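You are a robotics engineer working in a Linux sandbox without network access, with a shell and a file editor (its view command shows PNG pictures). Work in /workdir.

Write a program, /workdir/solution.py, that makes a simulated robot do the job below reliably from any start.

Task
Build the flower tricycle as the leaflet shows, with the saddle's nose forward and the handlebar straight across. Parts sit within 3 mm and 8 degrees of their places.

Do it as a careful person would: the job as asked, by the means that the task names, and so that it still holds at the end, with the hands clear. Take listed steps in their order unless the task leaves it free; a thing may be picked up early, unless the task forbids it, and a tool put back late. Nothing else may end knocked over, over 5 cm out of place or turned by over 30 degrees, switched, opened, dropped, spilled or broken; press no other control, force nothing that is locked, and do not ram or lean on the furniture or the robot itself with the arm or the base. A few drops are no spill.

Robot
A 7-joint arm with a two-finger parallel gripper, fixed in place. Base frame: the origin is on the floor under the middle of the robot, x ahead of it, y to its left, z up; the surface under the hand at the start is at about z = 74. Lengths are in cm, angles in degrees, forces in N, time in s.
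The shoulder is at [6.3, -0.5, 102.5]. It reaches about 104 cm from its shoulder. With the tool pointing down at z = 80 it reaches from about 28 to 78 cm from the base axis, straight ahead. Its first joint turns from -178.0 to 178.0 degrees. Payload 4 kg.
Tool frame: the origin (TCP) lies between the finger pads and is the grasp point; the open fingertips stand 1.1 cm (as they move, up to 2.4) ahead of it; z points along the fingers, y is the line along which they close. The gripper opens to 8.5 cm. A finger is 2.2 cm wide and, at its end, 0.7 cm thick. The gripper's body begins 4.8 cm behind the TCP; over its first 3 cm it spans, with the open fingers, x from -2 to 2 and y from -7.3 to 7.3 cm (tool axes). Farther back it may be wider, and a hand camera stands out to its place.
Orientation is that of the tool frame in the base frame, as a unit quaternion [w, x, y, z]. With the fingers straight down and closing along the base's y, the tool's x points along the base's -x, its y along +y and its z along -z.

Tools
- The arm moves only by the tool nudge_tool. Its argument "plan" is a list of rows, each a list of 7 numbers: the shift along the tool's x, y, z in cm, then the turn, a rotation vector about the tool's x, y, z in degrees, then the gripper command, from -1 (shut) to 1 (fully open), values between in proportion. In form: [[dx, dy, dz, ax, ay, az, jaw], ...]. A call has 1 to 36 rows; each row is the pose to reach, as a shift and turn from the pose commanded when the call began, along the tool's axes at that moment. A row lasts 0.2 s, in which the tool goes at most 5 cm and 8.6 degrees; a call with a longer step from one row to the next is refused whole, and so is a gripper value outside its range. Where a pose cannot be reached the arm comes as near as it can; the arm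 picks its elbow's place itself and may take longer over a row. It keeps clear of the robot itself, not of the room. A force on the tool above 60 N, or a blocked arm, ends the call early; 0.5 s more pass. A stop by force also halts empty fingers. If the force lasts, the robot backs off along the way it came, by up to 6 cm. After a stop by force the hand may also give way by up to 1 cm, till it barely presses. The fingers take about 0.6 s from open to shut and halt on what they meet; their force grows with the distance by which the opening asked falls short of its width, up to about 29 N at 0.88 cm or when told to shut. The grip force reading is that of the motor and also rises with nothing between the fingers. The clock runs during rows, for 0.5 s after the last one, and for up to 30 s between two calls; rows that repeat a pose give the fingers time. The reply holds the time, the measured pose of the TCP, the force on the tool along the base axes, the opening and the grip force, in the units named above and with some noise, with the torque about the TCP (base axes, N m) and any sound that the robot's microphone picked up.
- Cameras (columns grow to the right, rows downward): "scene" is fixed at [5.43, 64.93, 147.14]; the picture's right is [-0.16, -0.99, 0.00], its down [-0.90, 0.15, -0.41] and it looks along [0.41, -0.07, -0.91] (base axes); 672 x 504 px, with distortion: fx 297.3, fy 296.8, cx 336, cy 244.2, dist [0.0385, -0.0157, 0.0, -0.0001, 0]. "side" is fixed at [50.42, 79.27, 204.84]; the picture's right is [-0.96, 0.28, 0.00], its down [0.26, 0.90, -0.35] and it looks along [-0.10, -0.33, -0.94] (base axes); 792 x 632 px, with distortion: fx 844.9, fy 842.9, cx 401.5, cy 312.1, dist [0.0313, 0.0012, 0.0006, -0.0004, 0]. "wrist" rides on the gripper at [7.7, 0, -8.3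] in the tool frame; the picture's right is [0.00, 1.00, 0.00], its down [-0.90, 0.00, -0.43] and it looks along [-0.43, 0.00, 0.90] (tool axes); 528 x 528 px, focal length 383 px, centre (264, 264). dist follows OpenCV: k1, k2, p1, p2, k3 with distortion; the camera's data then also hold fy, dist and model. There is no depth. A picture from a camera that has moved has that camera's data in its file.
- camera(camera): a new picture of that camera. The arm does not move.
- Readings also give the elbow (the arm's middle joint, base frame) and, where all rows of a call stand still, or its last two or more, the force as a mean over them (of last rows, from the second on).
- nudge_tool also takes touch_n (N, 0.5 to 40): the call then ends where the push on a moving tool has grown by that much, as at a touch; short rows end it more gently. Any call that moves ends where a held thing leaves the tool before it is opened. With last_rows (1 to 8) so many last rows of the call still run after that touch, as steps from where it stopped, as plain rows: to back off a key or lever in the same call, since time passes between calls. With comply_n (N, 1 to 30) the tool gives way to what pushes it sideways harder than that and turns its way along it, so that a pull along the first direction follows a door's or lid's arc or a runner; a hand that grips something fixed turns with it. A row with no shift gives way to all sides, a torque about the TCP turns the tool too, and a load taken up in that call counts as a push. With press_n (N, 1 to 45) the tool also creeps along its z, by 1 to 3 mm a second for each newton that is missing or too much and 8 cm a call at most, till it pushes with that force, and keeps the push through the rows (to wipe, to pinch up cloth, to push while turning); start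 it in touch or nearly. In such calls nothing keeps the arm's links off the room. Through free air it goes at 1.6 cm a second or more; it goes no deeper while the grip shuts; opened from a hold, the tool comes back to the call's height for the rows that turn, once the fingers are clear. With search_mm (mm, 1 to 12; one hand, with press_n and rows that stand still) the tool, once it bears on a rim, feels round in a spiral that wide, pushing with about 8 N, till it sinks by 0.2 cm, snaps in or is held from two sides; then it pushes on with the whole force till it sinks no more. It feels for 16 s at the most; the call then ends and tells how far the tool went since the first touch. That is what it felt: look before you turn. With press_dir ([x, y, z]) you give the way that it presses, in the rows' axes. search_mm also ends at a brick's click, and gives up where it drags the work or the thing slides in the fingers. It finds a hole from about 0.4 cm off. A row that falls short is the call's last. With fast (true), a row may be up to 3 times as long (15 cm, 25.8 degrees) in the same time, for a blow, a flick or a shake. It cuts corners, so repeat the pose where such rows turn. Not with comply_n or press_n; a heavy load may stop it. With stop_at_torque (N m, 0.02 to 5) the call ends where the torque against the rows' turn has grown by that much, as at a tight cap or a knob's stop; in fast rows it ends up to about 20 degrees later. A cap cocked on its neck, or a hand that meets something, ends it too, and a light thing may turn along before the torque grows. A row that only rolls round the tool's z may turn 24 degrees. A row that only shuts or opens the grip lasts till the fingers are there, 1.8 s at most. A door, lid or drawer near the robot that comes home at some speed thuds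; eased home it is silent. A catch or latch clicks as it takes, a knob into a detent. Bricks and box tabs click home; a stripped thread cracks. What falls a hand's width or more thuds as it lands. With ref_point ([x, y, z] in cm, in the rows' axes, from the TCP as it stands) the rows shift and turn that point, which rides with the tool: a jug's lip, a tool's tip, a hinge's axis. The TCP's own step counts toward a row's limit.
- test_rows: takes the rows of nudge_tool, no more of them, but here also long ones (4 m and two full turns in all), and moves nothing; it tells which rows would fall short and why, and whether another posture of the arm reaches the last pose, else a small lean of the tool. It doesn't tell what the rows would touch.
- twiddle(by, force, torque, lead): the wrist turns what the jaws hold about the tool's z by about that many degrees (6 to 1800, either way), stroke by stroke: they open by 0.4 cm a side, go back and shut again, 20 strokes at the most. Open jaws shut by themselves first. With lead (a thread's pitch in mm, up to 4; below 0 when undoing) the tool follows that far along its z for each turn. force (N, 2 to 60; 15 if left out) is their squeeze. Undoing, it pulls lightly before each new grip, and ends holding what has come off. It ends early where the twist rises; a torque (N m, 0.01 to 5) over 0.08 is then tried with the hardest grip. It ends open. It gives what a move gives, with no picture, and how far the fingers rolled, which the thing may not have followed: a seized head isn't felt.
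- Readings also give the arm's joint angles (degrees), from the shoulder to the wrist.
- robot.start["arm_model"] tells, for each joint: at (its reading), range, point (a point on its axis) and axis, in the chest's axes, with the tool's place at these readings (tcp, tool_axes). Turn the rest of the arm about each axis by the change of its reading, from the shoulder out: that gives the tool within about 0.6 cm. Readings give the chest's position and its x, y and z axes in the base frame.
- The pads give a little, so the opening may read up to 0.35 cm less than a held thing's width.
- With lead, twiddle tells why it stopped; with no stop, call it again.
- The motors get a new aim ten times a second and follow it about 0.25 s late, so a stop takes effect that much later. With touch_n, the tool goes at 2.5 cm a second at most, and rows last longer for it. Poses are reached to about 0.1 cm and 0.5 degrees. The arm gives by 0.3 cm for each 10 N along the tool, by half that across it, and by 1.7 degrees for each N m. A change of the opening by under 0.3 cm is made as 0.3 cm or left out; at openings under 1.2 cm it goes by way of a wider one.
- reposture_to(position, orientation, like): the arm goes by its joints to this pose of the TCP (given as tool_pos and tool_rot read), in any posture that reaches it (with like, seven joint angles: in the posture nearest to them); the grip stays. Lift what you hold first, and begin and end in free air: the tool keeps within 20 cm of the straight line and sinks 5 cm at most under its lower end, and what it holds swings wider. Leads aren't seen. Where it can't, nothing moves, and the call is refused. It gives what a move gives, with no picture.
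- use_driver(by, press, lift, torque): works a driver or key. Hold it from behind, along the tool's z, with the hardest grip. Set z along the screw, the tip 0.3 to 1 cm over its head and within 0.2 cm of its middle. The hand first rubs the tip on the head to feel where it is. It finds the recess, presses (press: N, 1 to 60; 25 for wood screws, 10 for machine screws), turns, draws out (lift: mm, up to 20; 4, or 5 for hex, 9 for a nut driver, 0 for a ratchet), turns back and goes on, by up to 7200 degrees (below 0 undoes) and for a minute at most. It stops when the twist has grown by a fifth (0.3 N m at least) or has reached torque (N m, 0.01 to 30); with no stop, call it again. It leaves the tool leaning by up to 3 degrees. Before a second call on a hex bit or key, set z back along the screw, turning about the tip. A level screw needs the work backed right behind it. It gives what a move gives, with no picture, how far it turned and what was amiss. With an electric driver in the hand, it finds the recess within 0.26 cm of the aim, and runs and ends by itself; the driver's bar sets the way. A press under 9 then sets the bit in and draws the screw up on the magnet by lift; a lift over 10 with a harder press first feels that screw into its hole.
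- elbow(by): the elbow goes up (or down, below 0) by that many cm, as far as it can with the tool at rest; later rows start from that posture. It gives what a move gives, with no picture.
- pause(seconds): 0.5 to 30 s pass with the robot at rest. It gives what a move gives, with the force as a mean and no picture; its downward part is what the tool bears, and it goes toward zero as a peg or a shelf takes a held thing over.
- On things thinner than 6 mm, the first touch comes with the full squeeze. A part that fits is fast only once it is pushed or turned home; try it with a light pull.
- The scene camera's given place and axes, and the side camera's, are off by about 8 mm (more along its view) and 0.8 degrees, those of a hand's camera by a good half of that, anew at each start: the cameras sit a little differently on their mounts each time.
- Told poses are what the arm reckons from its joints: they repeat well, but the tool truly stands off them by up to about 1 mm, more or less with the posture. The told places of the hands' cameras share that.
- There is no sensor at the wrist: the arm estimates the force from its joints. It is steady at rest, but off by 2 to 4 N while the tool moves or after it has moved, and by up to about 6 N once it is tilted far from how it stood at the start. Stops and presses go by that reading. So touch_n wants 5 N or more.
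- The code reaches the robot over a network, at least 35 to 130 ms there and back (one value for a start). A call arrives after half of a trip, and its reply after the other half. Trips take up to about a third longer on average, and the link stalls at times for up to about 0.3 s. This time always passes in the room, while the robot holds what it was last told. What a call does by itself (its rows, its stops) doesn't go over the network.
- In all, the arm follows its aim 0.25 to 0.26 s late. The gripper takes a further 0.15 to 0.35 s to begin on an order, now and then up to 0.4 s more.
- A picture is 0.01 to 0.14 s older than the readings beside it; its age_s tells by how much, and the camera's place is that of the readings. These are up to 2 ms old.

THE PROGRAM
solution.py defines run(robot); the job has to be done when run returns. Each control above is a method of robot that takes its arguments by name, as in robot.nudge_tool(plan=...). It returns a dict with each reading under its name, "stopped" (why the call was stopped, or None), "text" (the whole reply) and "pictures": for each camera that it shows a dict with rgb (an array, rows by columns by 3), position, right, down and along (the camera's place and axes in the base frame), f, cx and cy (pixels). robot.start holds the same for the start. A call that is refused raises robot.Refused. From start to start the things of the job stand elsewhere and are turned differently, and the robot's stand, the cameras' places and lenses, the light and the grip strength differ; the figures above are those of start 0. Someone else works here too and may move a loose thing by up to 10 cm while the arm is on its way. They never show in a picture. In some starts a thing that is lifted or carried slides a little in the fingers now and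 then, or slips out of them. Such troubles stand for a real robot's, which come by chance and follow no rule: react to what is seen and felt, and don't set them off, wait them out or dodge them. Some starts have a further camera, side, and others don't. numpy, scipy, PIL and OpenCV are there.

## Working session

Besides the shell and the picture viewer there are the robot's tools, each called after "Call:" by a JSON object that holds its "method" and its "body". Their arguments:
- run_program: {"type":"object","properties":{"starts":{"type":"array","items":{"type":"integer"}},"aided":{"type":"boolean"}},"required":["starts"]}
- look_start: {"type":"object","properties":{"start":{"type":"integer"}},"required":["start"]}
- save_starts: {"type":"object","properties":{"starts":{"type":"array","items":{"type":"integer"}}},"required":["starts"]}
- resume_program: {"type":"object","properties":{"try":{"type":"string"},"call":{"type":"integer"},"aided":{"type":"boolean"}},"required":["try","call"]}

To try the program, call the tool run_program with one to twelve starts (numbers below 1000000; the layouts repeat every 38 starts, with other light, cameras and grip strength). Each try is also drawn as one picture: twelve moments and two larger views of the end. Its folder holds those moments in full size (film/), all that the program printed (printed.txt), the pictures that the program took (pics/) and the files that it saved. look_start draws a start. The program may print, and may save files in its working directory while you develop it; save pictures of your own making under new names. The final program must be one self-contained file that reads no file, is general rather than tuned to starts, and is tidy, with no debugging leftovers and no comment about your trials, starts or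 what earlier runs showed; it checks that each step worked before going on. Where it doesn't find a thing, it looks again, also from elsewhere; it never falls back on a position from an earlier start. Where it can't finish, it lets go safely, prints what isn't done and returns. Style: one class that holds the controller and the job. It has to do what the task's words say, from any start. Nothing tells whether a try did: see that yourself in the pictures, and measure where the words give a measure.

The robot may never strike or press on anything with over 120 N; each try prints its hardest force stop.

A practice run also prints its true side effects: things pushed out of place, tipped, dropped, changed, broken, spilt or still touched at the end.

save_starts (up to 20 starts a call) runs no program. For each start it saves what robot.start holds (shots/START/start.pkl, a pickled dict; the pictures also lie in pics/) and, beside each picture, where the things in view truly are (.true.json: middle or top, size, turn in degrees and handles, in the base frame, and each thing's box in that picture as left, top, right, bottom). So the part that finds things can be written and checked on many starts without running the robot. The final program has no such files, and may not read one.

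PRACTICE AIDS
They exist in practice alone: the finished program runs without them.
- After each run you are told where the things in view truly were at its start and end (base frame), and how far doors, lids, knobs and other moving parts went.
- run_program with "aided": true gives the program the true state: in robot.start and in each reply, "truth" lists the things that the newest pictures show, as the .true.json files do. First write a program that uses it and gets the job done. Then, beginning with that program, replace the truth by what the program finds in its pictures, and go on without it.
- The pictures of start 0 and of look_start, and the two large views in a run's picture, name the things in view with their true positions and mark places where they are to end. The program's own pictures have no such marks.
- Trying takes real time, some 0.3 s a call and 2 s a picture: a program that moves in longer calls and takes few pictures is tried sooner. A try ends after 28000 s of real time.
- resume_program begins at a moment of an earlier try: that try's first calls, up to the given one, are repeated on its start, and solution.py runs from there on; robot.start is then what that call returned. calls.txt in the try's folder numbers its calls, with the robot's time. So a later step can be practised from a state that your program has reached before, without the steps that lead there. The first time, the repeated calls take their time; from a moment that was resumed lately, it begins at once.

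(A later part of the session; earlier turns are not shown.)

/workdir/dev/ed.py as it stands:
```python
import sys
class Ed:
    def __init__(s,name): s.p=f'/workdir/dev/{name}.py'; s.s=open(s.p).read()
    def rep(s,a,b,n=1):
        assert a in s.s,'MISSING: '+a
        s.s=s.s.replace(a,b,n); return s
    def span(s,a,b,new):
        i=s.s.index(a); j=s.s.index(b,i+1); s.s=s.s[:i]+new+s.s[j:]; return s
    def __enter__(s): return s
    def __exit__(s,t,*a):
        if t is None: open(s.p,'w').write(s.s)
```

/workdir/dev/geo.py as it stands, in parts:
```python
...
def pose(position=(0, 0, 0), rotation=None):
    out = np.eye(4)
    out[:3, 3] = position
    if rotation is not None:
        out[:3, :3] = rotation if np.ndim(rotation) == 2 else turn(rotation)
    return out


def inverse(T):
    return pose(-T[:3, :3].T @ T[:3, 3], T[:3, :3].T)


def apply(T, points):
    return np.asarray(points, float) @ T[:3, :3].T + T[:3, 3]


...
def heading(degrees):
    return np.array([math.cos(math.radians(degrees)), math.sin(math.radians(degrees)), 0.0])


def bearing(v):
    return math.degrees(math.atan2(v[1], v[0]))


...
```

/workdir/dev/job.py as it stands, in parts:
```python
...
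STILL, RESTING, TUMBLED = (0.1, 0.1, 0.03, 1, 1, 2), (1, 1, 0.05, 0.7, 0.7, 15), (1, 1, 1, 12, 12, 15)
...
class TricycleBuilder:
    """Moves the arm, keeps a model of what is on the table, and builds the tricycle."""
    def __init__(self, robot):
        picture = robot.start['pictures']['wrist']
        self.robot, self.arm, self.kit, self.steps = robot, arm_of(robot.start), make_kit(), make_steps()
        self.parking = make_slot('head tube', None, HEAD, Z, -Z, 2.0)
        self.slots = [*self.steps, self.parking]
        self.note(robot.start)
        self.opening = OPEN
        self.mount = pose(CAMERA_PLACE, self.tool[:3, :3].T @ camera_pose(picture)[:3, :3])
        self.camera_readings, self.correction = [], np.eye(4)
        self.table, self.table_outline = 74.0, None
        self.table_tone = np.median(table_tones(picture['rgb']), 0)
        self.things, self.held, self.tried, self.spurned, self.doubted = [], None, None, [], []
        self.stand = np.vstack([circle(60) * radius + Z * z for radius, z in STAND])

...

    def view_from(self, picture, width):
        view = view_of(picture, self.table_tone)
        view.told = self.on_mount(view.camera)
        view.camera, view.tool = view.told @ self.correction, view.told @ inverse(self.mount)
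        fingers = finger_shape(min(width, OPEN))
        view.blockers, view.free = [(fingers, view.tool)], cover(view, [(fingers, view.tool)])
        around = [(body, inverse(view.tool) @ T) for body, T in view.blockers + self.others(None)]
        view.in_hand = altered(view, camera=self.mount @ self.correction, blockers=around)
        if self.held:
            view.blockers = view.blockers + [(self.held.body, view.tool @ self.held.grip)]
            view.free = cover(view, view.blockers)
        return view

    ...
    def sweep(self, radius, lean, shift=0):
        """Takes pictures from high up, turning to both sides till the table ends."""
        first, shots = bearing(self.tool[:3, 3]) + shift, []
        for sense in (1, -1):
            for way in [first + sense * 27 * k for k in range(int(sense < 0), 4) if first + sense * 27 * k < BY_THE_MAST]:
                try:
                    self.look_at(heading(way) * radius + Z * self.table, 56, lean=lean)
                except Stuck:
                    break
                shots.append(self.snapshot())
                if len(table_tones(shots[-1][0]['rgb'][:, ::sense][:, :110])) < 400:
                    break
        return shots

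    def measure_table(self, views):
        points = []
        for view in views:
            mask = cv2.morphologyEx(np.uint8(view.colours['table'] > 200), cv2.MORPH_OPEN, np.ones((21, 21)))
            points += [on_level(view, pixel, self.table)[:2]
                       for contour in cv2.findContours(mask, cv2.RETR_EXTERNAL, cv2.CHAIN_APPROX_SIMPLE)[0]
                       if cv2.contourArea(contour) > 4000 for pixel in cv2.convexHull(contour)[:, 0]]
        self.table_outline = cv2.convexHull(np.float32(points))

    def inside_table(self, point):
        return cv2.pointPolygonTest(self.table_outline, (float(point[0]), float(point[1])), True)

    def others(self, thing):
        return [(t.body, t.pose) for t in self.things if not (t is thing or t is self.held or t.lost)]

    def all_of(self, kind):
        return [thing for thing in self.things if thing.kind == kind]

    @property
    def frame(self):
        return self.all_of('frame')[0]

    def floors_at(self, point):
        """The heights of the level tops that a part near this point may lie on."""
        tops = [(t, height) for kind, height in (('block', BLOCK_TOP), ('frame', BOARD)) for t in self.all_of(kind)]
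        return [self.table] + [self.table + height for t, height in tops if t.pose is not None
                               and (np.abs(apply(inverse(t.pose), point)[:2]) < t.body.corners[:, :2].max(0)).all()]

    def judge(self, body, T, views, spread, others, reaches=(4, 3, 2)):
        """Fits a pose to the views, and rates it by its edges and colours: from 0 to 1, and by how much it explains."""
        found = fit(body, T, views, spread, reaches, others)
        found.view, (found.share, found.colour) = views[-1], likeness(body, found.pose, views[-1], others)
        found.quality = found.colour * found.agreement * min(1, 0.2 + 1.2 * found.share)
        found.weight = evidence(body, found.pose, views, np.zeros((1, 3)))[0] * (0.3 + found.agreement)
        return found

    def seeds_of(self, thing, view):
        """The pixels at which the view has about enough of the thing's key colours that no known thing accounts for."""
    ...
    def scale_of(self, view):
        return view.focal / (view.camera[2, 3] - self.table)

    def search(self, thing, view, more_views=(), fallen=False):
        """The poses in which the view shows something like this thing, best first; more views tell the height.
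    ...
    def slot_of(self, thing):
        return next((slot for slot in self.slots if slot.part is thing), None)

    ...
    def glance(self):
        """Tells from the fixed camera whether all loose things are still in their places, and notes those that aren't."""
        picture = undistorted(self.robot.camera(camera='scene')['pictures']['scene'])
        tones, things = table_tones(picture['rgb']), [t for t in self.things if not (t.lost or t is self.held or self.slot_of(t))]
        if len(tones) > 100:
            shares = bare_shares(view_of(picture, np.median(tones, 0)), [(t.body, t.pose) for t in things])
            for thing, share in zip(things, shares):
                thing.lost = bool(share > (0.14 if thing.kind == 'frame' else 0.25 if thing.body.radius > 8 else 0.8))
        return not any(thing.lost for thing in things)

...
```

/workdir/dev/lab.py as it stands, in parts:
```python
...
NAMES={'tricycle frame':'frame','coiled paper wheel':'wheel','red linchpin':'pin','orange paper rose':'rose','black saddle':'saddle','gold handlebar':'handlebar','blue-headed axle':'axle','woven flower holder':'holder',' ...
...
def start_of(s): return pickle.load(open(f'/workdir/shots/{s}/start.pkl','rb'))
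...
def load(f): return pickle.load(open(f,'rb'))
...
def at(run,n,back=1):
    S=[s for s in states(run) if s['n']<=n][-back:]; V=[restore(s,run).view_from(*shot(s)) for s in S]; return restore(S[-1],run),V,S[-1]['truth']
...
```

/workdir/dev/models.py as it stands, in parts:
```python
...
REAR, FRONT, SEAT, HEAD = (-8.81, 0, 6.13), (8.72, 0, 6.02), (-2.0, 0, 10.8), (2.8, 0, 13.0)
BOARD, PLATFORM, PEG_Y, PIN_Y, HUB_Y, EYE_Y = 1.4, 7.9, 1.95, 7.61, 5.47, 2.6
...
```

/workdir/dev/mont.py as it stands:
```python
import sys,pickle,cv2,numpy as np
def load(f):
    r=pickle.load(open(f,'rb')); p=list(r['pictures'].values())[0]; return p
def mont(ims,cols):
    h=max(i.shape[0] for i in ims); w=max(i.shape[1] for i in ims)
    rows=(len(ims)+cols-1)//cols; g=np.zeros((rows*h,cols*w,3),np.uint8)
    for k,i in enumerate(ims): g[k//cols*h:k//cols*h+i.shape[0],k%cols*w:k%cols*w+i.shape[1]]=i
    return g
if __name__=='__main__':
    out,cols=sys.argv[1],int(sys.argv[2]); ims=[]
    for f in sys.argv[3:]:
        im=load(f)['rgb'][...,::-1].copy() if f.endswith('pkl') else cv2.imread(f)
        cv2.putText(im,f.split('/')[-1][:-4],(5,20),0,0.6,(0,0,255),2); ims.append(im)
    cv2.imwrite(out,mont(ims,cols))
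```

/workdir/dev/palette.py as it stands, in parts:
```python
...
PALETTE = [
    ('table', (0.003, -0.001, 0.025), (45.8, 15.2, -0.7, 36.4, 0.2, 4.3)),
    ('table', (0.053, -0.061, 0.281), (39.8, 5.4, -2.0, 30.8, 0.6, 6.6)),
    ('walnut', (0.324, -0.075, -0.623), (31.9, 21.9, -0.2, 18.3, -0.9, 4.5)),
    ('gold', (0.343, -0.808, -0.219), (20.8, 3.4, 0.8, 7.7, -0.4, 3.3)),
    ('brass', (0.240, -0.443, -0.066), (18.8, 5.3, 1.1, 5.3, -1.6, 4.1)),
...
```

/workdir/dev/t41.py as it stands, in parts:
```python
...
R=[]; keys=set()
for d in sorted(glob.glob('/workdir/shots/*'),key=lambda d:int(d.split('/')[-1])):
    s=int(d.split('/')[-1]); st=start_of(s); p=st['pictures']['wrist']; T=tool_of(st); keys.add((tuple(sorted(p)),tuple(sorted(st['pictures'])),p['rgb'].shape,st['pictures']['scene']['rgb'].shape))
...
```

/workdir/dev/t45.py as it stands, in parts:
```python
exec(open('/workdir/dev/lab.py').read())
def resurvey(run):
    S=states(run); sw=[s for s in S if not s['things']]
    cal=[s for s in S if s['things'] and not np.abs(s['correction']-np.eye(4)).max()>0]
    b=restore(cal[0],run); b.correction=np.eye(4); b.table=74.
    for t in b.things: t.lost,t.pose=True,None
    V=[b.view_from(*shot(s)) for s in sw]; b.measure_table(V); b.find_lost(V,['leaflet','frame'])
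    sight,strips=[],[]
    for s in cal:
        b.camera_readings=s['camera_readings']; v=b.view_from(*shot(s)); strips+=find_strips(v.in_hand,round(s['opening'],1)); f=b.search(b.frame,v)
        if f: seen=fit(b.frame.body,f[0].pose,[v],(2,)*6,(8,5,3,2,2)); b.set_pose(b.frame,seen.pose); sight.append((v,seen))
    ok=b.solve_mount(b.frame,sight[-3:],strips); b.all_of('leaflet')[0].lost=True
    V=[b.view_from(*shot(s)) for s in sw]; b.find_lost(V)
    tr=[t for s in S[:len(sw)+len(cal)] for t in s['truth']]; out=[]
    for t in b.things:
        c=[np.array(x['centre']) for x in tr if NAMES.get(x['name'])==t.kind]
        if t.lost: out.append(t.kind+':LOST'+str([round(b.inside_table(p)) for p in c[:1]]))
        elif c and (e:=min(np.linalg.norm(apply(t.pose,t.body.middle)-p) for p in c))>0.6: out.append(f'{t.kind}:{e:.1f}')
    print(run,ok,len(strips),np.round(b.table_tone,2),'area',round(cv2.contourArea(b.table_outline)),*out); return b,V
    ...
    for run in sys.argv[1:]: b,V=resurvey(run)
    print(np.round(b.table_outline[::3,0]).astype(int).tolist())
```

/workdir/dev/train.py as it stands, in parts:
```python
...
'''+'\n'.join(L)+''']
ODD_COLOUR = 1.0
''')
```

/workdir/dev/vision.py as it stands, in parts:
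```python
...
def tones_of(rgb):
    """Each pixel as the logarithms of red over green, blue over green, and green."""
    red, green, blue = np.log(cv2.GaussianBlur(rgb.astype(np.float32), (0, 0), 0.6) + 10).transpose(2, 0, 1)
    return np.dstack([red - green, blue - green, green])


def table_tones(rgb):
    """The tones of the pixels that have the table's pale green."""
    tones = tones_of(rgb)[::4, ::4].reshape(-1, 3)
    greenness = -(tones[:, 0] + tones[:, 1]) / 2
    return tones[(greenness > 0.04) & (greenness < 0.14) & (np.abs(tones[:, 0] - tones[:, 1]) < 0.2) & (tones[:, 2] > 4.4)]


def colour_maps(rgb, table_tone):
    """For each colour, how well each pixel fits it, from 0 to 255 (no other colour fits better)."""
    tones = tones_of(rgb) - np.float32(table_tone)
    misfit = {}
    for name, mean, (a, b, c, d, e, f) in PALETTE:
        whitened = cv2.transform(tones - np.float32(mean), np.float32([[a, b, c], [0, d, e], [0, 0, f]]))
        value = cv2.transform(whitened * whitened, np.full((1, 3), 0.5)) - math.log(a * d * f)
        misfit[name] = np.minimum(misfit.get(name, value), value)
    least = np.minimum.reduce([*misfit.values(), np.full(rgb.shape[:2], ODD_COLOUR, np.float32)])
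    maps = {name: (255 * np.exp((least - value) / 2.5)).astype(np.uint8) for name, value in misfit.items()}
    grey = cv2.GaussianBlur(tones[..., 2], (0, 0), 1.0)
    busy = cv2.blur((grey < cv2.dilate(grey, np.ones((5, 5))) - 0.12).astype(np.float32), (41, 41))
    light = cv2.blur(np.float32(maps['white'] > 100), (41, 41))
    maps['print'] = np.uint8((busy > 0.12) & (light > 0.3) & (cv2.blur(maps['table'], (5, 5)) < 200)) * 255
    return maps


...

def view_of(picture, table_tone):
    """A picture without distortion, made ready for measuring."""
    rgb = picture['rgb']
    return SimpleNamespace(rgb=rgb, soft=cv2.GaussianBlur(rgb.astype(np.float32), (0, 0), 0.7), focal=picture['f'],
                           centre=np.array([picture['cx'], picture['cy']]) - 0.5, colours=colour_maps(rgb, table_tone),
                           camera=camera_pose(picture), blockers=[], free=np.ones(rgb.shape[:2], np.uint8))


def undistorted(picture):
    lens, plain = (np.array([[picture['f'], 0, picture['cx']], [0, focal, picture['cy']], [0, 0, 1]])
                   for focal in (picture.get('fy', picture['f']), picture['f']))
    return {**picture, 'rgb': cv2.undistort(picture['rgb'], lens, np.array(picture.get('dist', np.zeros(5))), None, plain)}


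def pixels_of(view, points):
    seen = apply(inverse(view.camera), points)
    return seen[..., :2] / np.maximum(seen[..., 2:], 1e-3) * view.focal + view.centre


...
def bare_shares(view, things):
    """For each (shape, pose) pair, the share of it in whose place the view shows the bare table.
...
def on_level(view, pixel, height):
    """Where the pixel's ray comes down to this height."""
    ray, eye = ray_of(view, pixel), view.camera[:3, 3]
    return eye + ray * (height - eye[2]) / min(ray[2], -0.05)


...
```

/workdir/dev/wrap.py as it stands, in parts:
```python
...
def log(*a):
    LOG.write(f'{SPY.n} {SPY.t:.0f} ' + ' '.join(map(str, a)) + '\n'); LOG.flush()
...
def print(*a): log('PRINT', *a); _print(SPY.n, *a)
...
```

View /tmp/w.png

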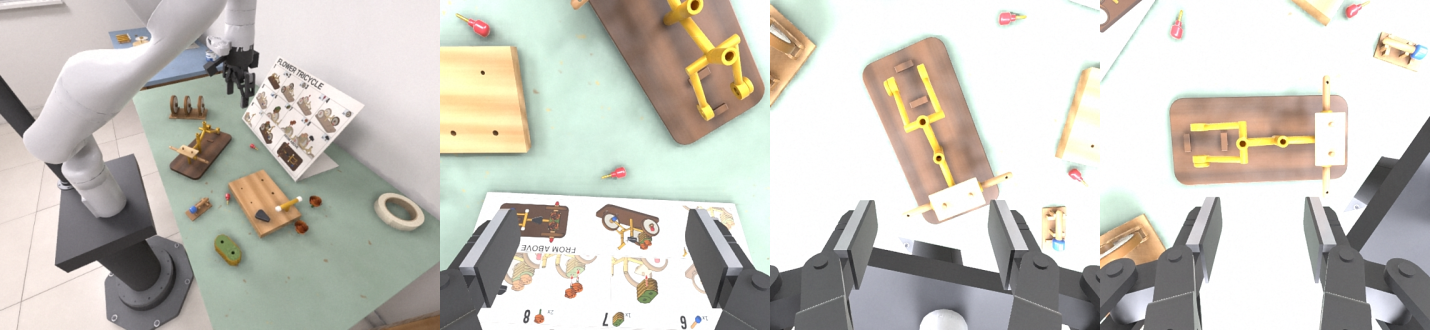

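```bash
cd /workdir/dev; export OMP_NUM_THREADS=1 OPENBLAS_NUM_THREADS=1; sed -n '/^def colour_fits/,/^def turned/p;/^def edge_offsets/,/^def edge_rows/p' vision.py; grep -n "'table'\|'white'\|'print'" models.py job.py | cut -c1-170; cat > t46.py <<'E'
exec(open('/workdir/dev/lab.py').read())
def outline(views):
    points=[]
    for view in views:
        mask = cv2.morphologyEx(np.uint8(view.colours['table'] > 200), cv2.MORPH_OPEN, np.ones((21, 21)))
        points += [on_level(view, pixel, 74.)[:2] for contour in cv2.findContours(mask, cv2.RETR_EXTERNAL, cv2.CHAIN_APPROX_SIMPLE)[0]
                       if cv2.contourArea(contour) > 4000 for pixel in cv2.convexHull(contour)[:, 0]]
    return cv2.convexHull(np.float32(points))
import json
out=[]
for d in sorted(glob.glob('/workdir/shots/*'),key=lambda d:int(d.split('/')[-1])):
    s=int(d.split('/')[-1]); p=undistorted(start_of(s)['pictures']['scene']); v=view_of(p,np.median(table_tones(p['rgb']),0)); o=outline([v])
    tr=json.load(open(d+'/pics/000_scene.true.json')); tr=tr if isinstance(tr,list) else tr['things']
    m=min(cv2.pointPolygonTest(o,tuple(map(float,t['centre'][:2])),True) for t in tr if t['name'] in NAMES and t['name']!='leaflet')
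    out.append(f'{s}:{np.sort(cv2.minAreaRect(o)[1]).round().astype(int).tolist()},{m:.0f},{-cv2.pointPolygonTest(o,(0,0),True):.0f}'.replace(' ',''))
print(*out)
E
python3 t46.py
```

```text
def colour_fits(view, points, colours):
    """How well the picture has these colours at the points [..., point, 3], and which of them are in view."""
    pixels = pixels_of(view, points)
    shown = inside(view, pixels, 0)
    columns, rows = np.moveaxis(np.where(shown[..., None], pixels + 0.5, 0).astype(int), -1, 0)
    fits = np.zeros(shown.shape)
    for colour in set(colours):
        own = colours == colour
        fits[..., own] = view.colours[colour][rows[..., own], columns[..., own]] / 255
    return fits, shown & (view.free[rows, columns] > 0)


def likeness(body, T, view, others=()):
    """The share of the shape that the view shows, and the share of that which has the right colours."""
    points, areas, colours = skin_seen(body, T, view)
    fits, shown = colour_fits(view, points, colours)
    shown[shown] = unblocked(view, points[shown], others, -0.05)
    return (areas @ shown) / max(areas.sum(), 1e-6), (areas @ (shown * fits)) / max(areas @ shown, 1e-6)


def evidence(body, T, views, shifts):
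    """For each shift of the pose, the pixels that speak for the shape less those that speak against it."""
    total = np.zeros(len(shifts))
    for view in views:
        points, areas, colours = skin_seen(body, T, view)
        fits, shown = colour_fits(view, points + shifts[:, None], colours)
        to_middle = apply(T, body.middle) - view.camera[:3, 3]
        total += (shown * (fits - 0.4)) @ areas * (to_middle @ to_middle) / np.square(to_middle + shifts).sum(1)
    return total


def bare_shares(view, things):
    """For each (shape, pose) pair, the share of it in whose place the view shows the bare table.

    The camera's place is only roughly known, so the things are shifted together to where they fit best."""
    shifts, shares = lattice(9) * 0.35, []
    for body, T in things:
        points, areas, _ = skin_seen(body, T, view)
        fits, shown = colour_fits(view, points + shifts[:, None], np.full(len(points), 'table'))
        shares.append((shown & (fits > 0.8)) @ areas / areas.sum())
    return np.array(shares)[:, (np.array([body.radius for body, _ in things]) @ shares).argmin()]


def ground_round(body, T, view, others):
    """The share of table and wood in the picture just round a shape's outline; 1 where the view can't tell."""
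    sight = apply(T, body.middle) - view.camera[:3, 3]
    away = cv2.distanceTransform(cover(view, [(body, T)]), cv2.DIST_L2, 3) * np.linalg.norm(sight) / view.focal
    band = (away > 0.3) & (away < 0.9)
    shown = band & (view.free * cover(view, others) > 0)
    if angle(sight, -Z) > 55 or shown.sum() <= 0.3 * band.sum():
        return 1.0
    return np.mean(np.maximum.reduce([view.colours[colour][shown] for colour in ('table', 'wood', 'walnut')]) > 100)


def turned(body, T, vector):
def edge_offsets(view, pixels, normals, colours, outer, reach):
    """How far along each normal the picture has the edge, and how clear it is there.

    The normals point away from the shape; at its outline (outer) the shape's colour has to end at the edge."""
    steps = np.arange(-reach - 2.5, reach + 2.51, 0.5)
    lines = pixels[:, None] + steps[:, None] * normals[:, None]
    along = normals[:, None, ::-1] * [1, -1]
    profile = sum(sample(view.soft, lines + k * along) for k in (-1, 0, 1)) / 3
    slope = np.linalg.norm(profile[:, 6:-4] - profile[:, 4:-6], axis=2)
    own = np.ones(lines.shape[:2])
    for colour in set(colours) & set(view.colours):
        own[colours == colour] = sample(view.colours[colour], lines[colours == colour]) / 255
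    within, without = (own[:, :-10] + own[:, 2:-8]) / 2, (own[:, 10:] + own[:, 8:-2]) / 2
    plausible = np.where(outer[:, None], (0.15 + within) * (1.3 - without), 0.6 * (0.15 + np.maximum(within, without)))
    steps = steps[5:-5]
    merit = np.sqrt(slope) * plausible * np.exp(-0.5 * (steps / (0.8 * reach)) ** 2)
    merit = np.where((slope[:, 1:-1] >= slope[:, 2:]) & (slope[:, 1:-1] > slope[:, :-2]), merit[:, 1:-1], 0)
    k, line = merit.argmax(1) + 1, np.arange(len(merit))
    before, peak, after = slope[line, k - 1], slope[line, k], slope[line, k + 1]
    offsets = steps[k] + 0.25 * np.clip((before - after) / np.minimum(before - 2 * peak + after, -1e-6), -2, 2)
    return offsets, np.clip((peak - 3) / 9, 0, 1) * np.clip(2 * plausible[line, k], 0, 1) * (merit.max(1) > 0)


def edge_rows(body, T, view, reach, others):
models.py:56:    faces = [lathe([(0.6, 3.76), (0.73, 3.76)], 'white', axis=side * Z, count=32) for side in (-1, 1)]
models.py:87:    return [loft(sheet, 'print'), loft(prop, 'white', False)]
models.py:165:        'leaflet': (['print'], 500, [dict(up=Z)], [], []),
models.py:171:        'wheel': (['brown', 'white'], 20,
models.py:212:    caps = [knob(3.06, 4.38, 0.728, 0.22, 0.27, 'white', at=3.39 * Z, axis=side * Y) for side in (-1, 1)]
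job.py:280:            mask = cv2.morphologyEx(np.uint8(view.colours['table'] > 200), cv2.MORPH_OPEN, np.ones((21, 21)))
job.py:317:                      if 'print' in b.keys or set(body.keys) & {p.colour for p in b.pieces}]
0:[71,132],6,33 1:[69,111],5,38 2:[65,122],-3,36 3:[69,130],6,42 4:[52,77],-30,29 5:[69,128],9,33 6:[69,129],5,27 7:[73,124],-1,33 8:[69,128],-1,26 9:[56,129],7,26 10:[71,120],7,26 11:[69,129],-6,29 12:[70,87],-13,24 13:[71,125],0,21 14:[37,73],-59,50 15:[70,130],-8,22 16:[67,132],9,33 17:[70,115],3,30 18:[41,73],-57,29 19:[64,115],6,32 20:[70,131],2,32 21:[65,130],3,35 22:[48,73],-53,55 23:[39,76],-55,44 24:[69,103],10,29 25:[59,129],2,38 26:[68,112],-9,39 27:[65,133],4,27 28:[66,130],7,38 29:[69,120],2,38 30:[70,131],1,34 31:[69,127],4,43 32:[69,126],4,29 33:[69,121],6,29 34:[70,119],3,39 35:[50,72],-56,51 36:[71,130],6,29 37:[51,142],-7,40 1000:[68,83],-16,25 1001:[69,106],1,23 1002:[55,129],4,28 1003:[57,142],-8,22 1004:[61,129],8,33 1005:[69,128],6,29 1006:[40,69],-57,29 1007:[62,129],5,33 1008:[71,131],3,32 1009:[221,368],11,-38 1010:[70,131],-1,33 1011:[60,83],-27,30 1012:[69,112],9,29 1013:[71,129],4,37 1014:[69,132],9,37 1015:[74,131],5,27 1016:[70,116],6,39 1017:[44,76],-58,57 1018:[70,130],2,33 1019:[60,129],2,44 1020:[69,124],4,29 1021:[56,70],-37,27 1022:[66,123],4,38 1023:[71,112],-14,37 1024:[70,121],2,33 1025:[63,129],8,40 1026:[68,121],7,32 1027:[71,131],5,38 1028:[69,120],6,38 1029:[61,132],4,43 1030:[60,128],8,29 1031:[76,132],9,32 1032:[70,120],5,27 1033:[71,128],5,33 1034:[61,132],2,28 1035:[70,110],7,27 1036:[71,112],7,26 1037:[71,88],-40,21 1038:[69,126],4,24 1039:[70,128],1,24
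```

```bash
cd /workdir/dev; export OMP_NUM_THREADS=1 OPENBLAS_NUM_THREADS=1; cat > t47.py <<'E'
exec(open('/workdir/dev/lab.py').read())
out=[];seen=set()
for f in sorted(glob.glob('/workdir/runs/0*/marks.pk'))[::-1]:
    s=int(f.split('/')[-2].split('start')[1])
    if s in seen: continue
    seen.add(s); st=pickle.load(open(f,'rb')); o=st['table_outline']
    out.append((round(float(st['table_tone'][2]),2),s,np.sort(cv2.minAreaRect(o)[1]).round().astype(int).tolist()))
out.sort(); print(out[-12:]); print(sorted(out,key=lambda r:r[2][0])[:4],sorted(out,key=lambda r:r[2][0])[-5:],sorted(out,key=lambda r:r[2][1])[-4:])
__name__='x'; exec(open('t45.py').read())
p=undistorted(pickle.load(open('/workdir/shots/246/start.pkl','rb'))['pictures']['scene']) if os.path.exists('/workdir/shots/246') else None
import json
j=json.load(open('/workdir/runs/037_start246/pics/000_scene.json')); j['rgb']=cv2.imread('/workdir/runs/037_start246/pics/000_scene.png')[...,::-1].copy()
p=undistorted(j); sv=view_of(p,np.median(table_tones(p['rgb']),0)); old=TricycleBuilder.measure_table
TricycleBuilder.measure_table=lambda s,V: old(s,V+[sv])
b,V=resurvey('037_start246'); L=b.all_of('leaflet')[0]
for v in V+[sv]: print([(round(f.quality,2),round(f.weight),f.pose[:3,3].round(),round(bearing(f.pose[:3,0]))) for f in b.search(L,v,V)])
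cv2.imwrite('/tmp/v.png',np.hstack([cv2.resize(v.colours['print']//2+v.rgb[...,1]//2,None,fx=0.5,fy=0.5) for v in V]))
E
python3 t47.py
```

```text
[(5.18, 183, [68, 130]), (5.19, 60, [69, 129]), (5.2, 6, [70, 131]), (5.2, 213, [70, 130]), (5.21, 51, [69, 128]), (5.21, 1001, [71, 131]), (5.22, 5, [71, 131]), (5.22, 31, [66, 132]), (5.22, 255, [72, 132]), (5.26, 13, [71, 131]), (5.26, 248, [70, 130]), (5.3, 162, [70, 130])]
[(5.22, 31, [66, 132]), (5.14, 72, [67, 130]), (5.18, 155, [67, 132]), (5.04, 105, [68, 130])] [(5.26, 13, [71, 131]), (5.05, 159, [72, 118]), (5.12, 7, [72, 131]), (5.13, 61, [72, 132]), (5.22, 255, [72, 132])] [(5.16, 3, [68, 132]), (5.18, 155, [67, 132]), (5.22, 31, [66, 132]), (5.22, 255, [72, 132])]
037_start246 True 6 [-0.1  -0.06  5.54] area 8453 leaflet:58.9 block:LOST[27] wheel:1.7 wheel:LOST[16] wheel:LOST[16]
[]
[]
[(np.float64(0.38), 10157, array([ 43., -47.,  74.]), 0)]
[]
```

View /tmp/v.png

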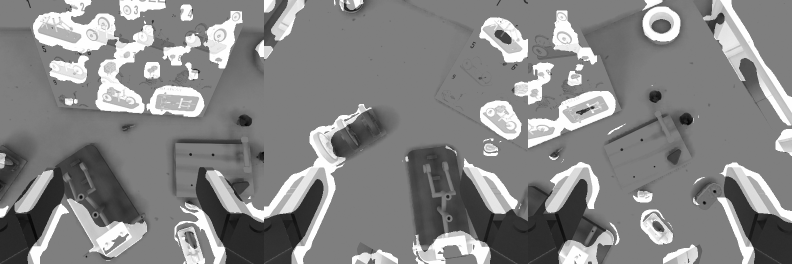

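```bash
cd /workdir/dev; sed -n '/^def on_level/,/^def match_tumbled/p' vision.py; sed -n 80,88p models.py
```

```text
def on_level(view, pixel, height):
    """Where the pixel's ray comes down to this height."""
    ray, eye = ray_of(view, pixel), view.camera[:3, 3]
    return eye + ray * (height - eye[2]) / min(ray[2], -0.05)


def match(body, floors, view, pixel, views, wide=2):
    """The poses that fit best for a shape whose key colours show at this pixel, with their rests."""
    step = body.radius / 9
    grid = lattice(wide) * step
    found = []
    for rest in body.rests:
        tried = []
        for floor in floors:
            for yaw in rest.yaws:
                T = pose(Z * floor, Z * yaw) @ rest.pose
                T = shifted(T, on_level(view, pixel, T[2, 3]) - T[:3, 3])
                points, areas, colours = skin_seen(body, T, view)
                weights = areas * (np.isin(colours, body.keys) + 1e-3)
                key = weights @ points / weights.sum()
                T = shifted(T, on_level(view, pixel, key[2]) - key)
                scores = evidence(body, T, views, grid)
                tried.append((scores.max(), shifted(T, grid[scores.argmax()]), rest))
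        found += sorted(tried, key=lambda f: -f[0])[:2]
    found = sorted(found, key=lambda f: -f[0])[:6]
    found = sorted([(*climb(body, T, views, step / 2, 8), rest) for _, T, rest in found], key=lambda f: -f[0])
    return [(T, rest) for score, T, rest in found[:4] if score > max(0.7 * found[0][0], 0)]


def match_tumbled(body, floor, pixel, views):
                     for x in (-0.05, -3.55) for side in (-1, 1)]


def leaflet_pieces():
    """The leaflet leans back along its y."""
    sheet = [[(-21, y, z), (21, y, z), (21, y + 0.2, z), (-21, y + 0.2, z)] for y, z in [(-9.65, 0), (3.8, 26.5)]]
    prop = [[(-15, a, z), (15, a, z), (15, b, z), (-15, b, z)] for a, b, z in [(-8, 9.65, 0), (0.5, 1.0, 19)]]
    return [loft(sheet, 'print'), loft(prop, 'white', False)]
```

```bash
cd /workdir/dev; export OMP_NUM_THREADS=1 OPENBLAS_NUM_THREADS=1; python3 - <<'E'
from ed import Ed
with Ed('vision') as e:
    e.rep('''def colour_maps(rgb, table_tone):
    """For each colour, how well each pixel fits it, from 0 to 255 (no other colour fits better)."""
    tones = tones_of(rgb) - np.float32(table_tone)
    misfit = {}
    for name, mean, (a, b, c, d, e, f) in PALETTE:
        whitened = cv2.transform(tones - np.float32(mean), np.float32([[a, b, c], [0, d, e], [0, 0, f]]))
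        value = cv2.transform(whitened * whitened, np.full((1, 3), 0.5)) - math.log(a * d * f)
''','''def clipped_misfit(whitened, matrix, clipped):
    """The least misfit of whitened tones [pixel, 3], where the clipped channels may truly be any amount brighter."""
    channels, misfits = matrix @ np.float32([[1, -1, 0], [0, -1, 1], [0, 1, 0]]), []
    for chosen in ([0], [1], [2], [0, 1], [0, 2], [1, 2], [0, 1, 2]):
        gains = np.maximum(-whitened @ np.linalg.pinv(channels[:, chosen]).T, 0) * clipped[:, chosen]
        misfits.append(np.square(whitened + gains @ channels[:, chosen].T) @ np.full(3, 0.5, np.float32))
    return np.minimum.reduce(misfits)


def colour_maps(rgb, table_tone, glare):
    """For each colour, how well each pixel fits it, from 0 to 255 (no other colour fits better).

    With glare, the picture may be too bright to show the table and other light things in their own colours."""
    tones, misfit = tones_of(rgb) - np.float32(table_tone), {}
    clipped = (rgb > CLIPPED) & glare
    burnt = np.nonzero(clipped.any(2))
    for name, mean, (a, b, c, d, e, f) in PALETTE:
        matrix = np.float32([[a, b, c], [0, d, e], [0, 0, f]])
        whitened = cv2.transform(tones - np.float32(mean), matrix)
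        value = cv2.transform(whitened * whitened, np.full((1, 3), 0.5))
        if glare:
            value[burnt] = clipped_misfit(whitened[burnt], matrix, clipped[burnt])
        value -= math.log(a * d * f)
''')
    e.rep("np.ones((5, 5))) - 0.12).astype","np.ones((5, 5))) - (0.04 if glare else 0.12)).astype")
    e.rep("& (cv2.blur(maps['table'], (5, 5)) < 200)) * 255","& (glare | (cv2.blur(maps['table'], (5, 5)) < 200))) * 255")
    e.rep("def view_of(picture, table_tone):","def view_of(picture, table_tone, glare=False):")
    e.rep("centre=np.array([picture['cx'], picture['cy']]) - 0.5, colours=colour_maps(rgb, table_tone),","centre=np.array([picture['cx'], picture['cy']]) - 0.5, colours=colour_maps(rgb, table_tone, glare),")
with Ed('palette') as e:
    e.rep("ODD_COLOUR = 1.0","ODD_COLOUR = 1.0  # the misfit from which on a pixel has none of these colours\nCLIPPED, GLARING = 248, 5.36  # a channel's value at the end of its range; the table's tone from which on it may get there")
with Ed('job') as e:
    e.rep("view = view_of(picture, self.table_tone)","view = view_of(picture, self.table_tone, self.glare)")
    e.rep("""    def view_from(self""","""    @property
    def glare(self):
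        return bool(self.table_tone[2] > GLARING)

    def overview(self):
        \"\"\"A view from the fixed camera, if it shows the table.\"\"\"
        picture = undistorted(self.robot.camera(camera='scene')['pictures']['scene'])
        tones = table_tones(picture['rgb'])
        return view_of(picture, np.median(tones, 0)) if len(tones) > 100 else None

    def view_from(self""")
    e.rep("""        picture = undistorted(self.robot.camera(camera='scene')['pictures']['scene'])
        tones, things = table_tones(picture['rgb']), [t for t in self.things if not (t.lost or t is self.held or self.slot_of(t))]
        if len(tones) > 100:
            shares = bare_shares(view_of(picture, np.median(tones, 0)), [(t.body, t.pose) for t in things])
            for thing, share in zip(things, shares):
""","""        view, things = self.overview(), [t for t in self.things if not (t.lost or t is self.held or self.slot_of(t))]
        if view and things:
            for thing, share in zip(things, bare_shares(view, [(t.body, t.pose) for t in things])):
""")
    e.rep("""        points = []
        for view in views:
            mask = cv2.morphologyEx(np.uint8(view.colours['table'] > 200), cv2.MORPH_OPEN, np.ones((21, 21)))
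""","""        \"\"\"Outlines the table by its colour; where glare hides that from the hand's camera, the fixed one helps.\"\"\"
        points = []
        for view in filter(None, [*views, self.glare and self.overview()]):
            green = (view.colours['table'] > 200) & (view.rgb.min(2) < CLIPPED - 10)
            mask = cv2.morphologyEx(np.uint8(green), cv2.MORPH_OPEN, np.ones((21, 21)))
""")
    e.rep("""                if len(table_tones(shots[-1][0]['rgb'][:, ::sense][:, :110])) < 400:
                    break
""","""                goes_on = self.table_outline is not None and self.inside_table(heading(way + sense * 27) * radius) > 0
                if not goes_on and len(table_tones(shots[-1][0]['rgb'][:, ::sense][:, :110])) < 400:
                    break
""")
s=open('t45.py').read()
s=s.replace("    for t in b.things: t.lost,t.pose=True,None\n","""    for t in b.things: t.lost,t.pose=True,None
    import json; j=json.load(open(f'/workdir/runs/{run}/pics/000_scene.json')); j['rgb']=cv2.imread(f'/workdir/runs/{run}/pics/000_scene.png')[...,::-1].copy()
    b.robot=SimpleNamespace(camera=lambda camera:{'pictures':{'scene':j}})
""").replace("    print(np.round(b.table_outline[::3,0]).astype(int).tolist())","""    L=b.all_of('leaflet')[0]
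    for v in V: print([(round(float(f.quality),2),round(f.weight),f.pose[:3,3].round(),round(bearing(f.pose[:3,0]))) for f in b.search(L,v,V)])
    t=time.time(); colour_maps(V[1].rgb,b.table_tone,True); print(time.time()-t)
    cv2.imwrite('/tmp/v.png',np.vstack([np.hstack([cv2.resize(v.colours[c]//2+v.rgb[...,1]//2,None,fx=0.5,fy=0.5) for v in V]) for c in ('print','brown')]))""")
open('t45.py','w').write(s)
E
python3 t45.py 037_start246
```

```text
037_start246 True 6 [-0.1  -0.06  5.54] area 8404 leaflet:0.7
[(0.27, 23328, array([75.,  1., 74.]), -93)]
[]
[]
0.40681910514831543
```

```bash
cd /workdir/dev; export OMP_NUM_THREADS=1 OPENBLAS_NUM_THREADS=1; cat > t48.py <<'E'
__name__='x'; exec(open('/workdir/dev/t45.py').read())
b,V=resurvey('037_start246'); L=b.all_of('leaflet')[0]; sv=b.overview()
for v in V+[sv]:
    j=b.judge(L.body,L.pose,[v],RESTING,b.others(L),(9,5,2)); print(np.round([j.share,j.colour,j.agreement,j.quality],2),j.pose[:3,3],len(b.seeds_of(L,v)),b.scale_of(v))
print([(f.quality,f.pose[:3,3]) for f in b.search(L,sv)])
cv2.imwrite('/tmp/v.png',np.hstack([cv2.resize(v.colours['print']//2+v.rgb[...,1]//2,None,fx=250/len(v.rgb),fy=250/len(v.rgb)) for v in V+[sv]]))
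E
python3 t48.py
```

```text
037_start246 True 6 [-0.1  -0.06  5.54] area 8404 leaflet:0.7
[0.94 0.83 0.47 0.39] [75.899  1.636 74.04 ] 2 7.0569603056595165
[0.43 0.49 0.57 0.2 ] [76.067  1.838 74.041] 5 7.062091631235587
[0.5  0.85 0.4  0.27] [75.067  1.424 74.04 ] 4 7.049147350251014
[1.   0.98 0.55 0.54] [76.411  0.361 74.035] 5 5.497339351981636
[]
```

View /tmp/v.png

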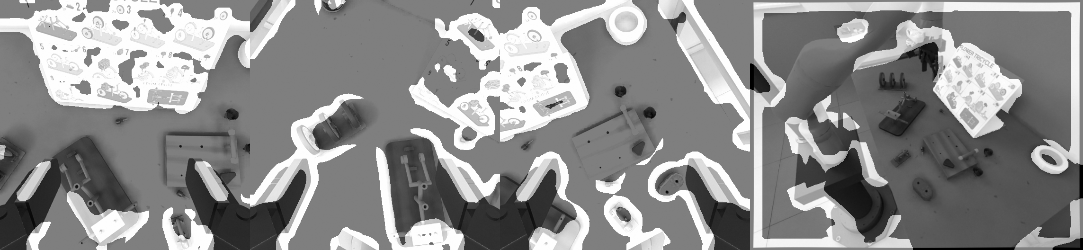

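```bash
cd /workdir/dev; export OMP_NUM_THREADS=1 OPENBLAS_NUM_THREADS=1; python3 - <<'E'
from ed import Ed
with Ed('vision') as e:
    e.rep("""    busy = cv2.blur((grey < cv2.dilate(grey, np.ones((5, 5))) - (0.04 if glare else 0.12)).astype(np.float32), (41, 41))
""","""    marks = (cv2.morphologyEx(grey, cv2.MORPH_BLACKHAT, np.ones((21, 21))) > 0.04 if glare
             else grey < cv2.dilate(grey, np.ones((5, 5))) - 0.12)
    busy = cv2.blur(np.float32(marks), (41, 41))
""")
E
sed -i 's/^print(\[(f.quality.*/print([[(round(float(f.quality),2),f.pose[:3,3].round()) for f in b.search(L,v,V)] for v in V])/' t48.py; python3 t48.py
```

```text
037_start246 True 6 [-0.1  -0.06  5.54] area 8404 leaflet:0.7
[0.94 0.85 0.47 0.4 ] [75.902  1.677 74.04 ] 2 7.0569603056595165
[0.43 0.54 0.58 0.23] [76.068  1.832 74.041] 5 7.062091631235587
[0.5  0.86 0.41 0.28] [75.074  1.415 74.04 ] 3 7.049147350251014
[1.   0.98 0.54 0.53] [76.414  0.368 74.035] 5 5.497339351981636
[[(0.28, array([75.,  1., 74.]))], [], []]
```

```bash
cd /workdir/dev; export OMP_NUM_THREADS=1 OPENBLAS_NUM_THREADS=1; python3 - <<'E'
from ed import Ed
with Ed('vision') as e:
    e.rep("""    marks = (cv2.morphologyEx(grey, cv2.MORPH_BLACKHAT, np.ones((21, 21))) > 0.04 if glare
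             else grey < cv2.dilate(grey, np.ones((5, 5))) - 0.12)
    busy = cv2.blur(np.float32(marks), (41, 41))
""","""    busy = cv2.blur(np.float32(grey < cv2.dilate(grey, np.ones((5, 5))) - (0.04 if glare else 0.12)), (41, 41))
""")
E
cd ..; sh dev/L 037_start251 160 204 150 | grep -v " rep \|glance" | cut -c1-140 | head -40; cat dev/v.py
```

```text
160 nud 6 [37.32,30.44,88.74] F[2.0,-0.3,-1.0] w 2.48 0.0 
161 locate frame 1 moved [0.02,-0.01,-0.01,-0.08,0.03,0.22] err [0.1,-0.12,0.08] tilt 0/0
161 MOUNTED head tube 1 True [-0.01,0.01,-0.06,0.41] err [0.13,-0.03,0.08] tilt 0/5
161 PLAN right linchpin to right linchpin cost 1.0 w 1.58 0 0 cpu 3
162 nud 4 [37.27,30.5,99.95] F[1.3,-1.7,-2.2] w 2.48 0.1 
165 nud 3 [30.41,30.98,95.49] F[-2.1,-2.1,0.2] w 8.52 0.1 
166 MOUNTED head tube 1 True [-0.01,0.02,0.13,0.44] err [0.12,-0.02,0.27] tilt 1/5
167 nud 4 [31.94,34.78,95.47] F[-1.6,-2.5,-0.8] w 2.64 0.0 
168 MOUNTED head tube 2 True [0.02,0.02,0.04,1.93] err [0.12,0.01,0.18] tilt 2/5
169 nud 12 {'touch_n': 9} [31.89,34.78,90.4] F[-1.2,-2.4,-0.5] w 2.64 0.1 
171 nud 3 [31.86,34.79,90.4] F[-1.5,-2.6,-0.2] w 1.56 33.6 
172 nud 5 [31.81,34.74,93.48] F[-1.8,-2.7,-1.5] w 1.56 33.8 
172 LOW 16 16 16 16 15 13 13 14 14 14 14 14 cpu 0.0
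174 nud 16 [34.37,29.48,92.64] F[-0.8,-2.0,1.2] w 0.48 0.1 heard: thud stopped in row 9: the held thing left the tool
174 PRINT right linchpin: the pin left the fingers
175 nud 1 [34.38,29.46,95.57] F[-0.2,-2.1,0.3] w 0.48 0.1 
177 nud 3 [27.12,23.48,107.72] F[-2.7,-0.9,1.3] w 8.52 0.0 
184 EXAMINED pin [30.61,28.06,77.76] err [0.01,-0.04,0.09] tilt 180/180 settled True cpu 5
184 PLAN NONE
190 EXAMINED pin [30.65,28.08,77.77] err [0.05,-0.02,0.09] tilt 180/180 settled True cpu 3
190 PLAN NONE
190 SHOVE pin
190 PRINT right linchpin: what looks like a pin lies out of reach
196 PLAN NONE
202 EXAMINED pin [30.65,28.1,77.76] err [0.05,-0.0,0.09] tilt 180/180 settled True cpu 3
202 PLAN NONE
202 SHOVE pin
202 PRINT right linchpin: what looks like a pin lies out of reach
# python3 dev/v.py run n1 n2 ... : overlays
exec(open('/workdir/dev/lab.py').read())
run=sys.argv[1]; ims=[]
for n in sys.argv[2:]:
    b,V,tr=at(run,int(n)); ims.append(scene(b,V[-1],scale=1 if len(sys.argv)>6 else 1.4,name=n,step=5))
cols=2 if len(ims)<=4 else 3
while len(ims)%cols: ims.append(ims[0]*0)
cv2.imwrite('/tmp/v.png',np.vstack([np.hstack(ims[i:i+cols]) for i in range(0,len(ims),cols)]))
```

```bash
cd /workdir; export OMP_NUM_THREADS=1 OPENBLAS_NUM_THREADS=1; cat > dev/t49.py <<'E'
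exec(open('/workdir/dev/lab.py').read())
ims=[]
for n in (180,182,184):
    b,V,tr=at('037_start251',n); v=V[-1]; c=pixels_of(v,np.array([30.6,29,78])).astype(int); x,y=np.clip(c-110,0,308)
    ims.append(cv2.resize(v.rgb[y:y+220,x:x+220,::-1],None,fx=1.6,fy=1.6,interpolation=cv2.INTER_CUBIC))
cv2.imwrite('/tmp/v.png',np.hstack(ims)); print(apply(inverse(b.frame.pose),[30.61,28.06,77.4]),b.frame.pose[:3,3],HEAD,BOARD)
for s in b.steps: print(s.name,s.seat[:3,3])
E
python3 dev/t49.py; sed -n '/^def frame_pieces/,/^def /p' dev/models.py
```

```text
[-3.964  0.197  3.31 ] [31.304 31.955 74.076] (2.8, 0, 13.0) 1.4
left rear wheel [-8.81  5.47  6.13]
right rear wheel [-8.81 -5.47  6.13]
left linchpin [-8.81  7.61  6.63]
right linchpin [-8.81 -7.61  6.63]
front wheel [8.72 0.   5.89]
front axle [ 8.72 -2.6   5.94]
flower holder [-8.81  0.    7.9 ]
left rose [-8.81  1.95 11.3 ]
right rose [-8.81 -1.95 11.3 ]
saddle [-2.   0.  10.8]
handlebar [ 2.8  0.  13. ]
def frame_pieces():
    rear, front = np.array(REAR), np.array(FRONT)
    fork = np.array([HEAD[0], 0, 9.26])
    pieces = [slab(rounded(13.97, 6.75, 2.15), 0, BOARD, 'walnut'),
              lathe([(-8.6, 0.33), (-8.2, 0.5), (8.2, 0.5), (8.6, 0.33)], 'wood', rear, Y),
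              rod(rear - 3.86 * Y, rear + 3.86 * Y, 0.77, 'gold'), rod((REAR[0], 0, BOARD), rear, 0.5, 'gold'),
              box((REAR[0] - 2, REAR[0] + 2), (-3.5, 3.5), (PLATFORM - 0.3, PLATFORM), 'pale'),
              rod((SEAT[0], 0, BOARD), SEAT, 0.68, 'gold'), hole(SEAT, Z, 0.365),
              rod((HEAD[0], 0, 8.7), HEAD, 0.68, 'gold'), hole(HEAD, Z, 0.365),
              rod(rear, (SEAT[0], 0, 6.2), 0.5, 'gold'), rod((SEAT[0], 0, 6.2), (HEAD[0], 0, 9.64), 0.5, 'gold'),
              rod(fork - 2.6 * Y, fork + 2.6 * Y, 0.47, 'gold'),
              rod(front - 1.7 * Y, front - EYE_Y * Y, 1.12, 'gold', 24),
              rod(front + 1.7 * Y, front + 3.15 * Y, 1.12, 'gold', 24)]
    for side in (-1, 1):
        stud = np.array([REAR[0], side * PEG_Y, PLATFORM])
        pieces += [rod(stud, stud + Z, 0.32, 'wood'), hole(rear + [0, side * PIN_Y, 0.48], Z, 0.2),
                   rod(fork + side * 2.155 * Y, front + [-0.7, side * 2.155, 0.4], 0.395, 'gold'),
                   box(FRONT[0] + side * 2.81 + np.array([-0.45, 0.45]), (-1.36, 1.36), (BOARD, 2.0), 'walnut')]
    return pieces


def saddle_pieces():
```

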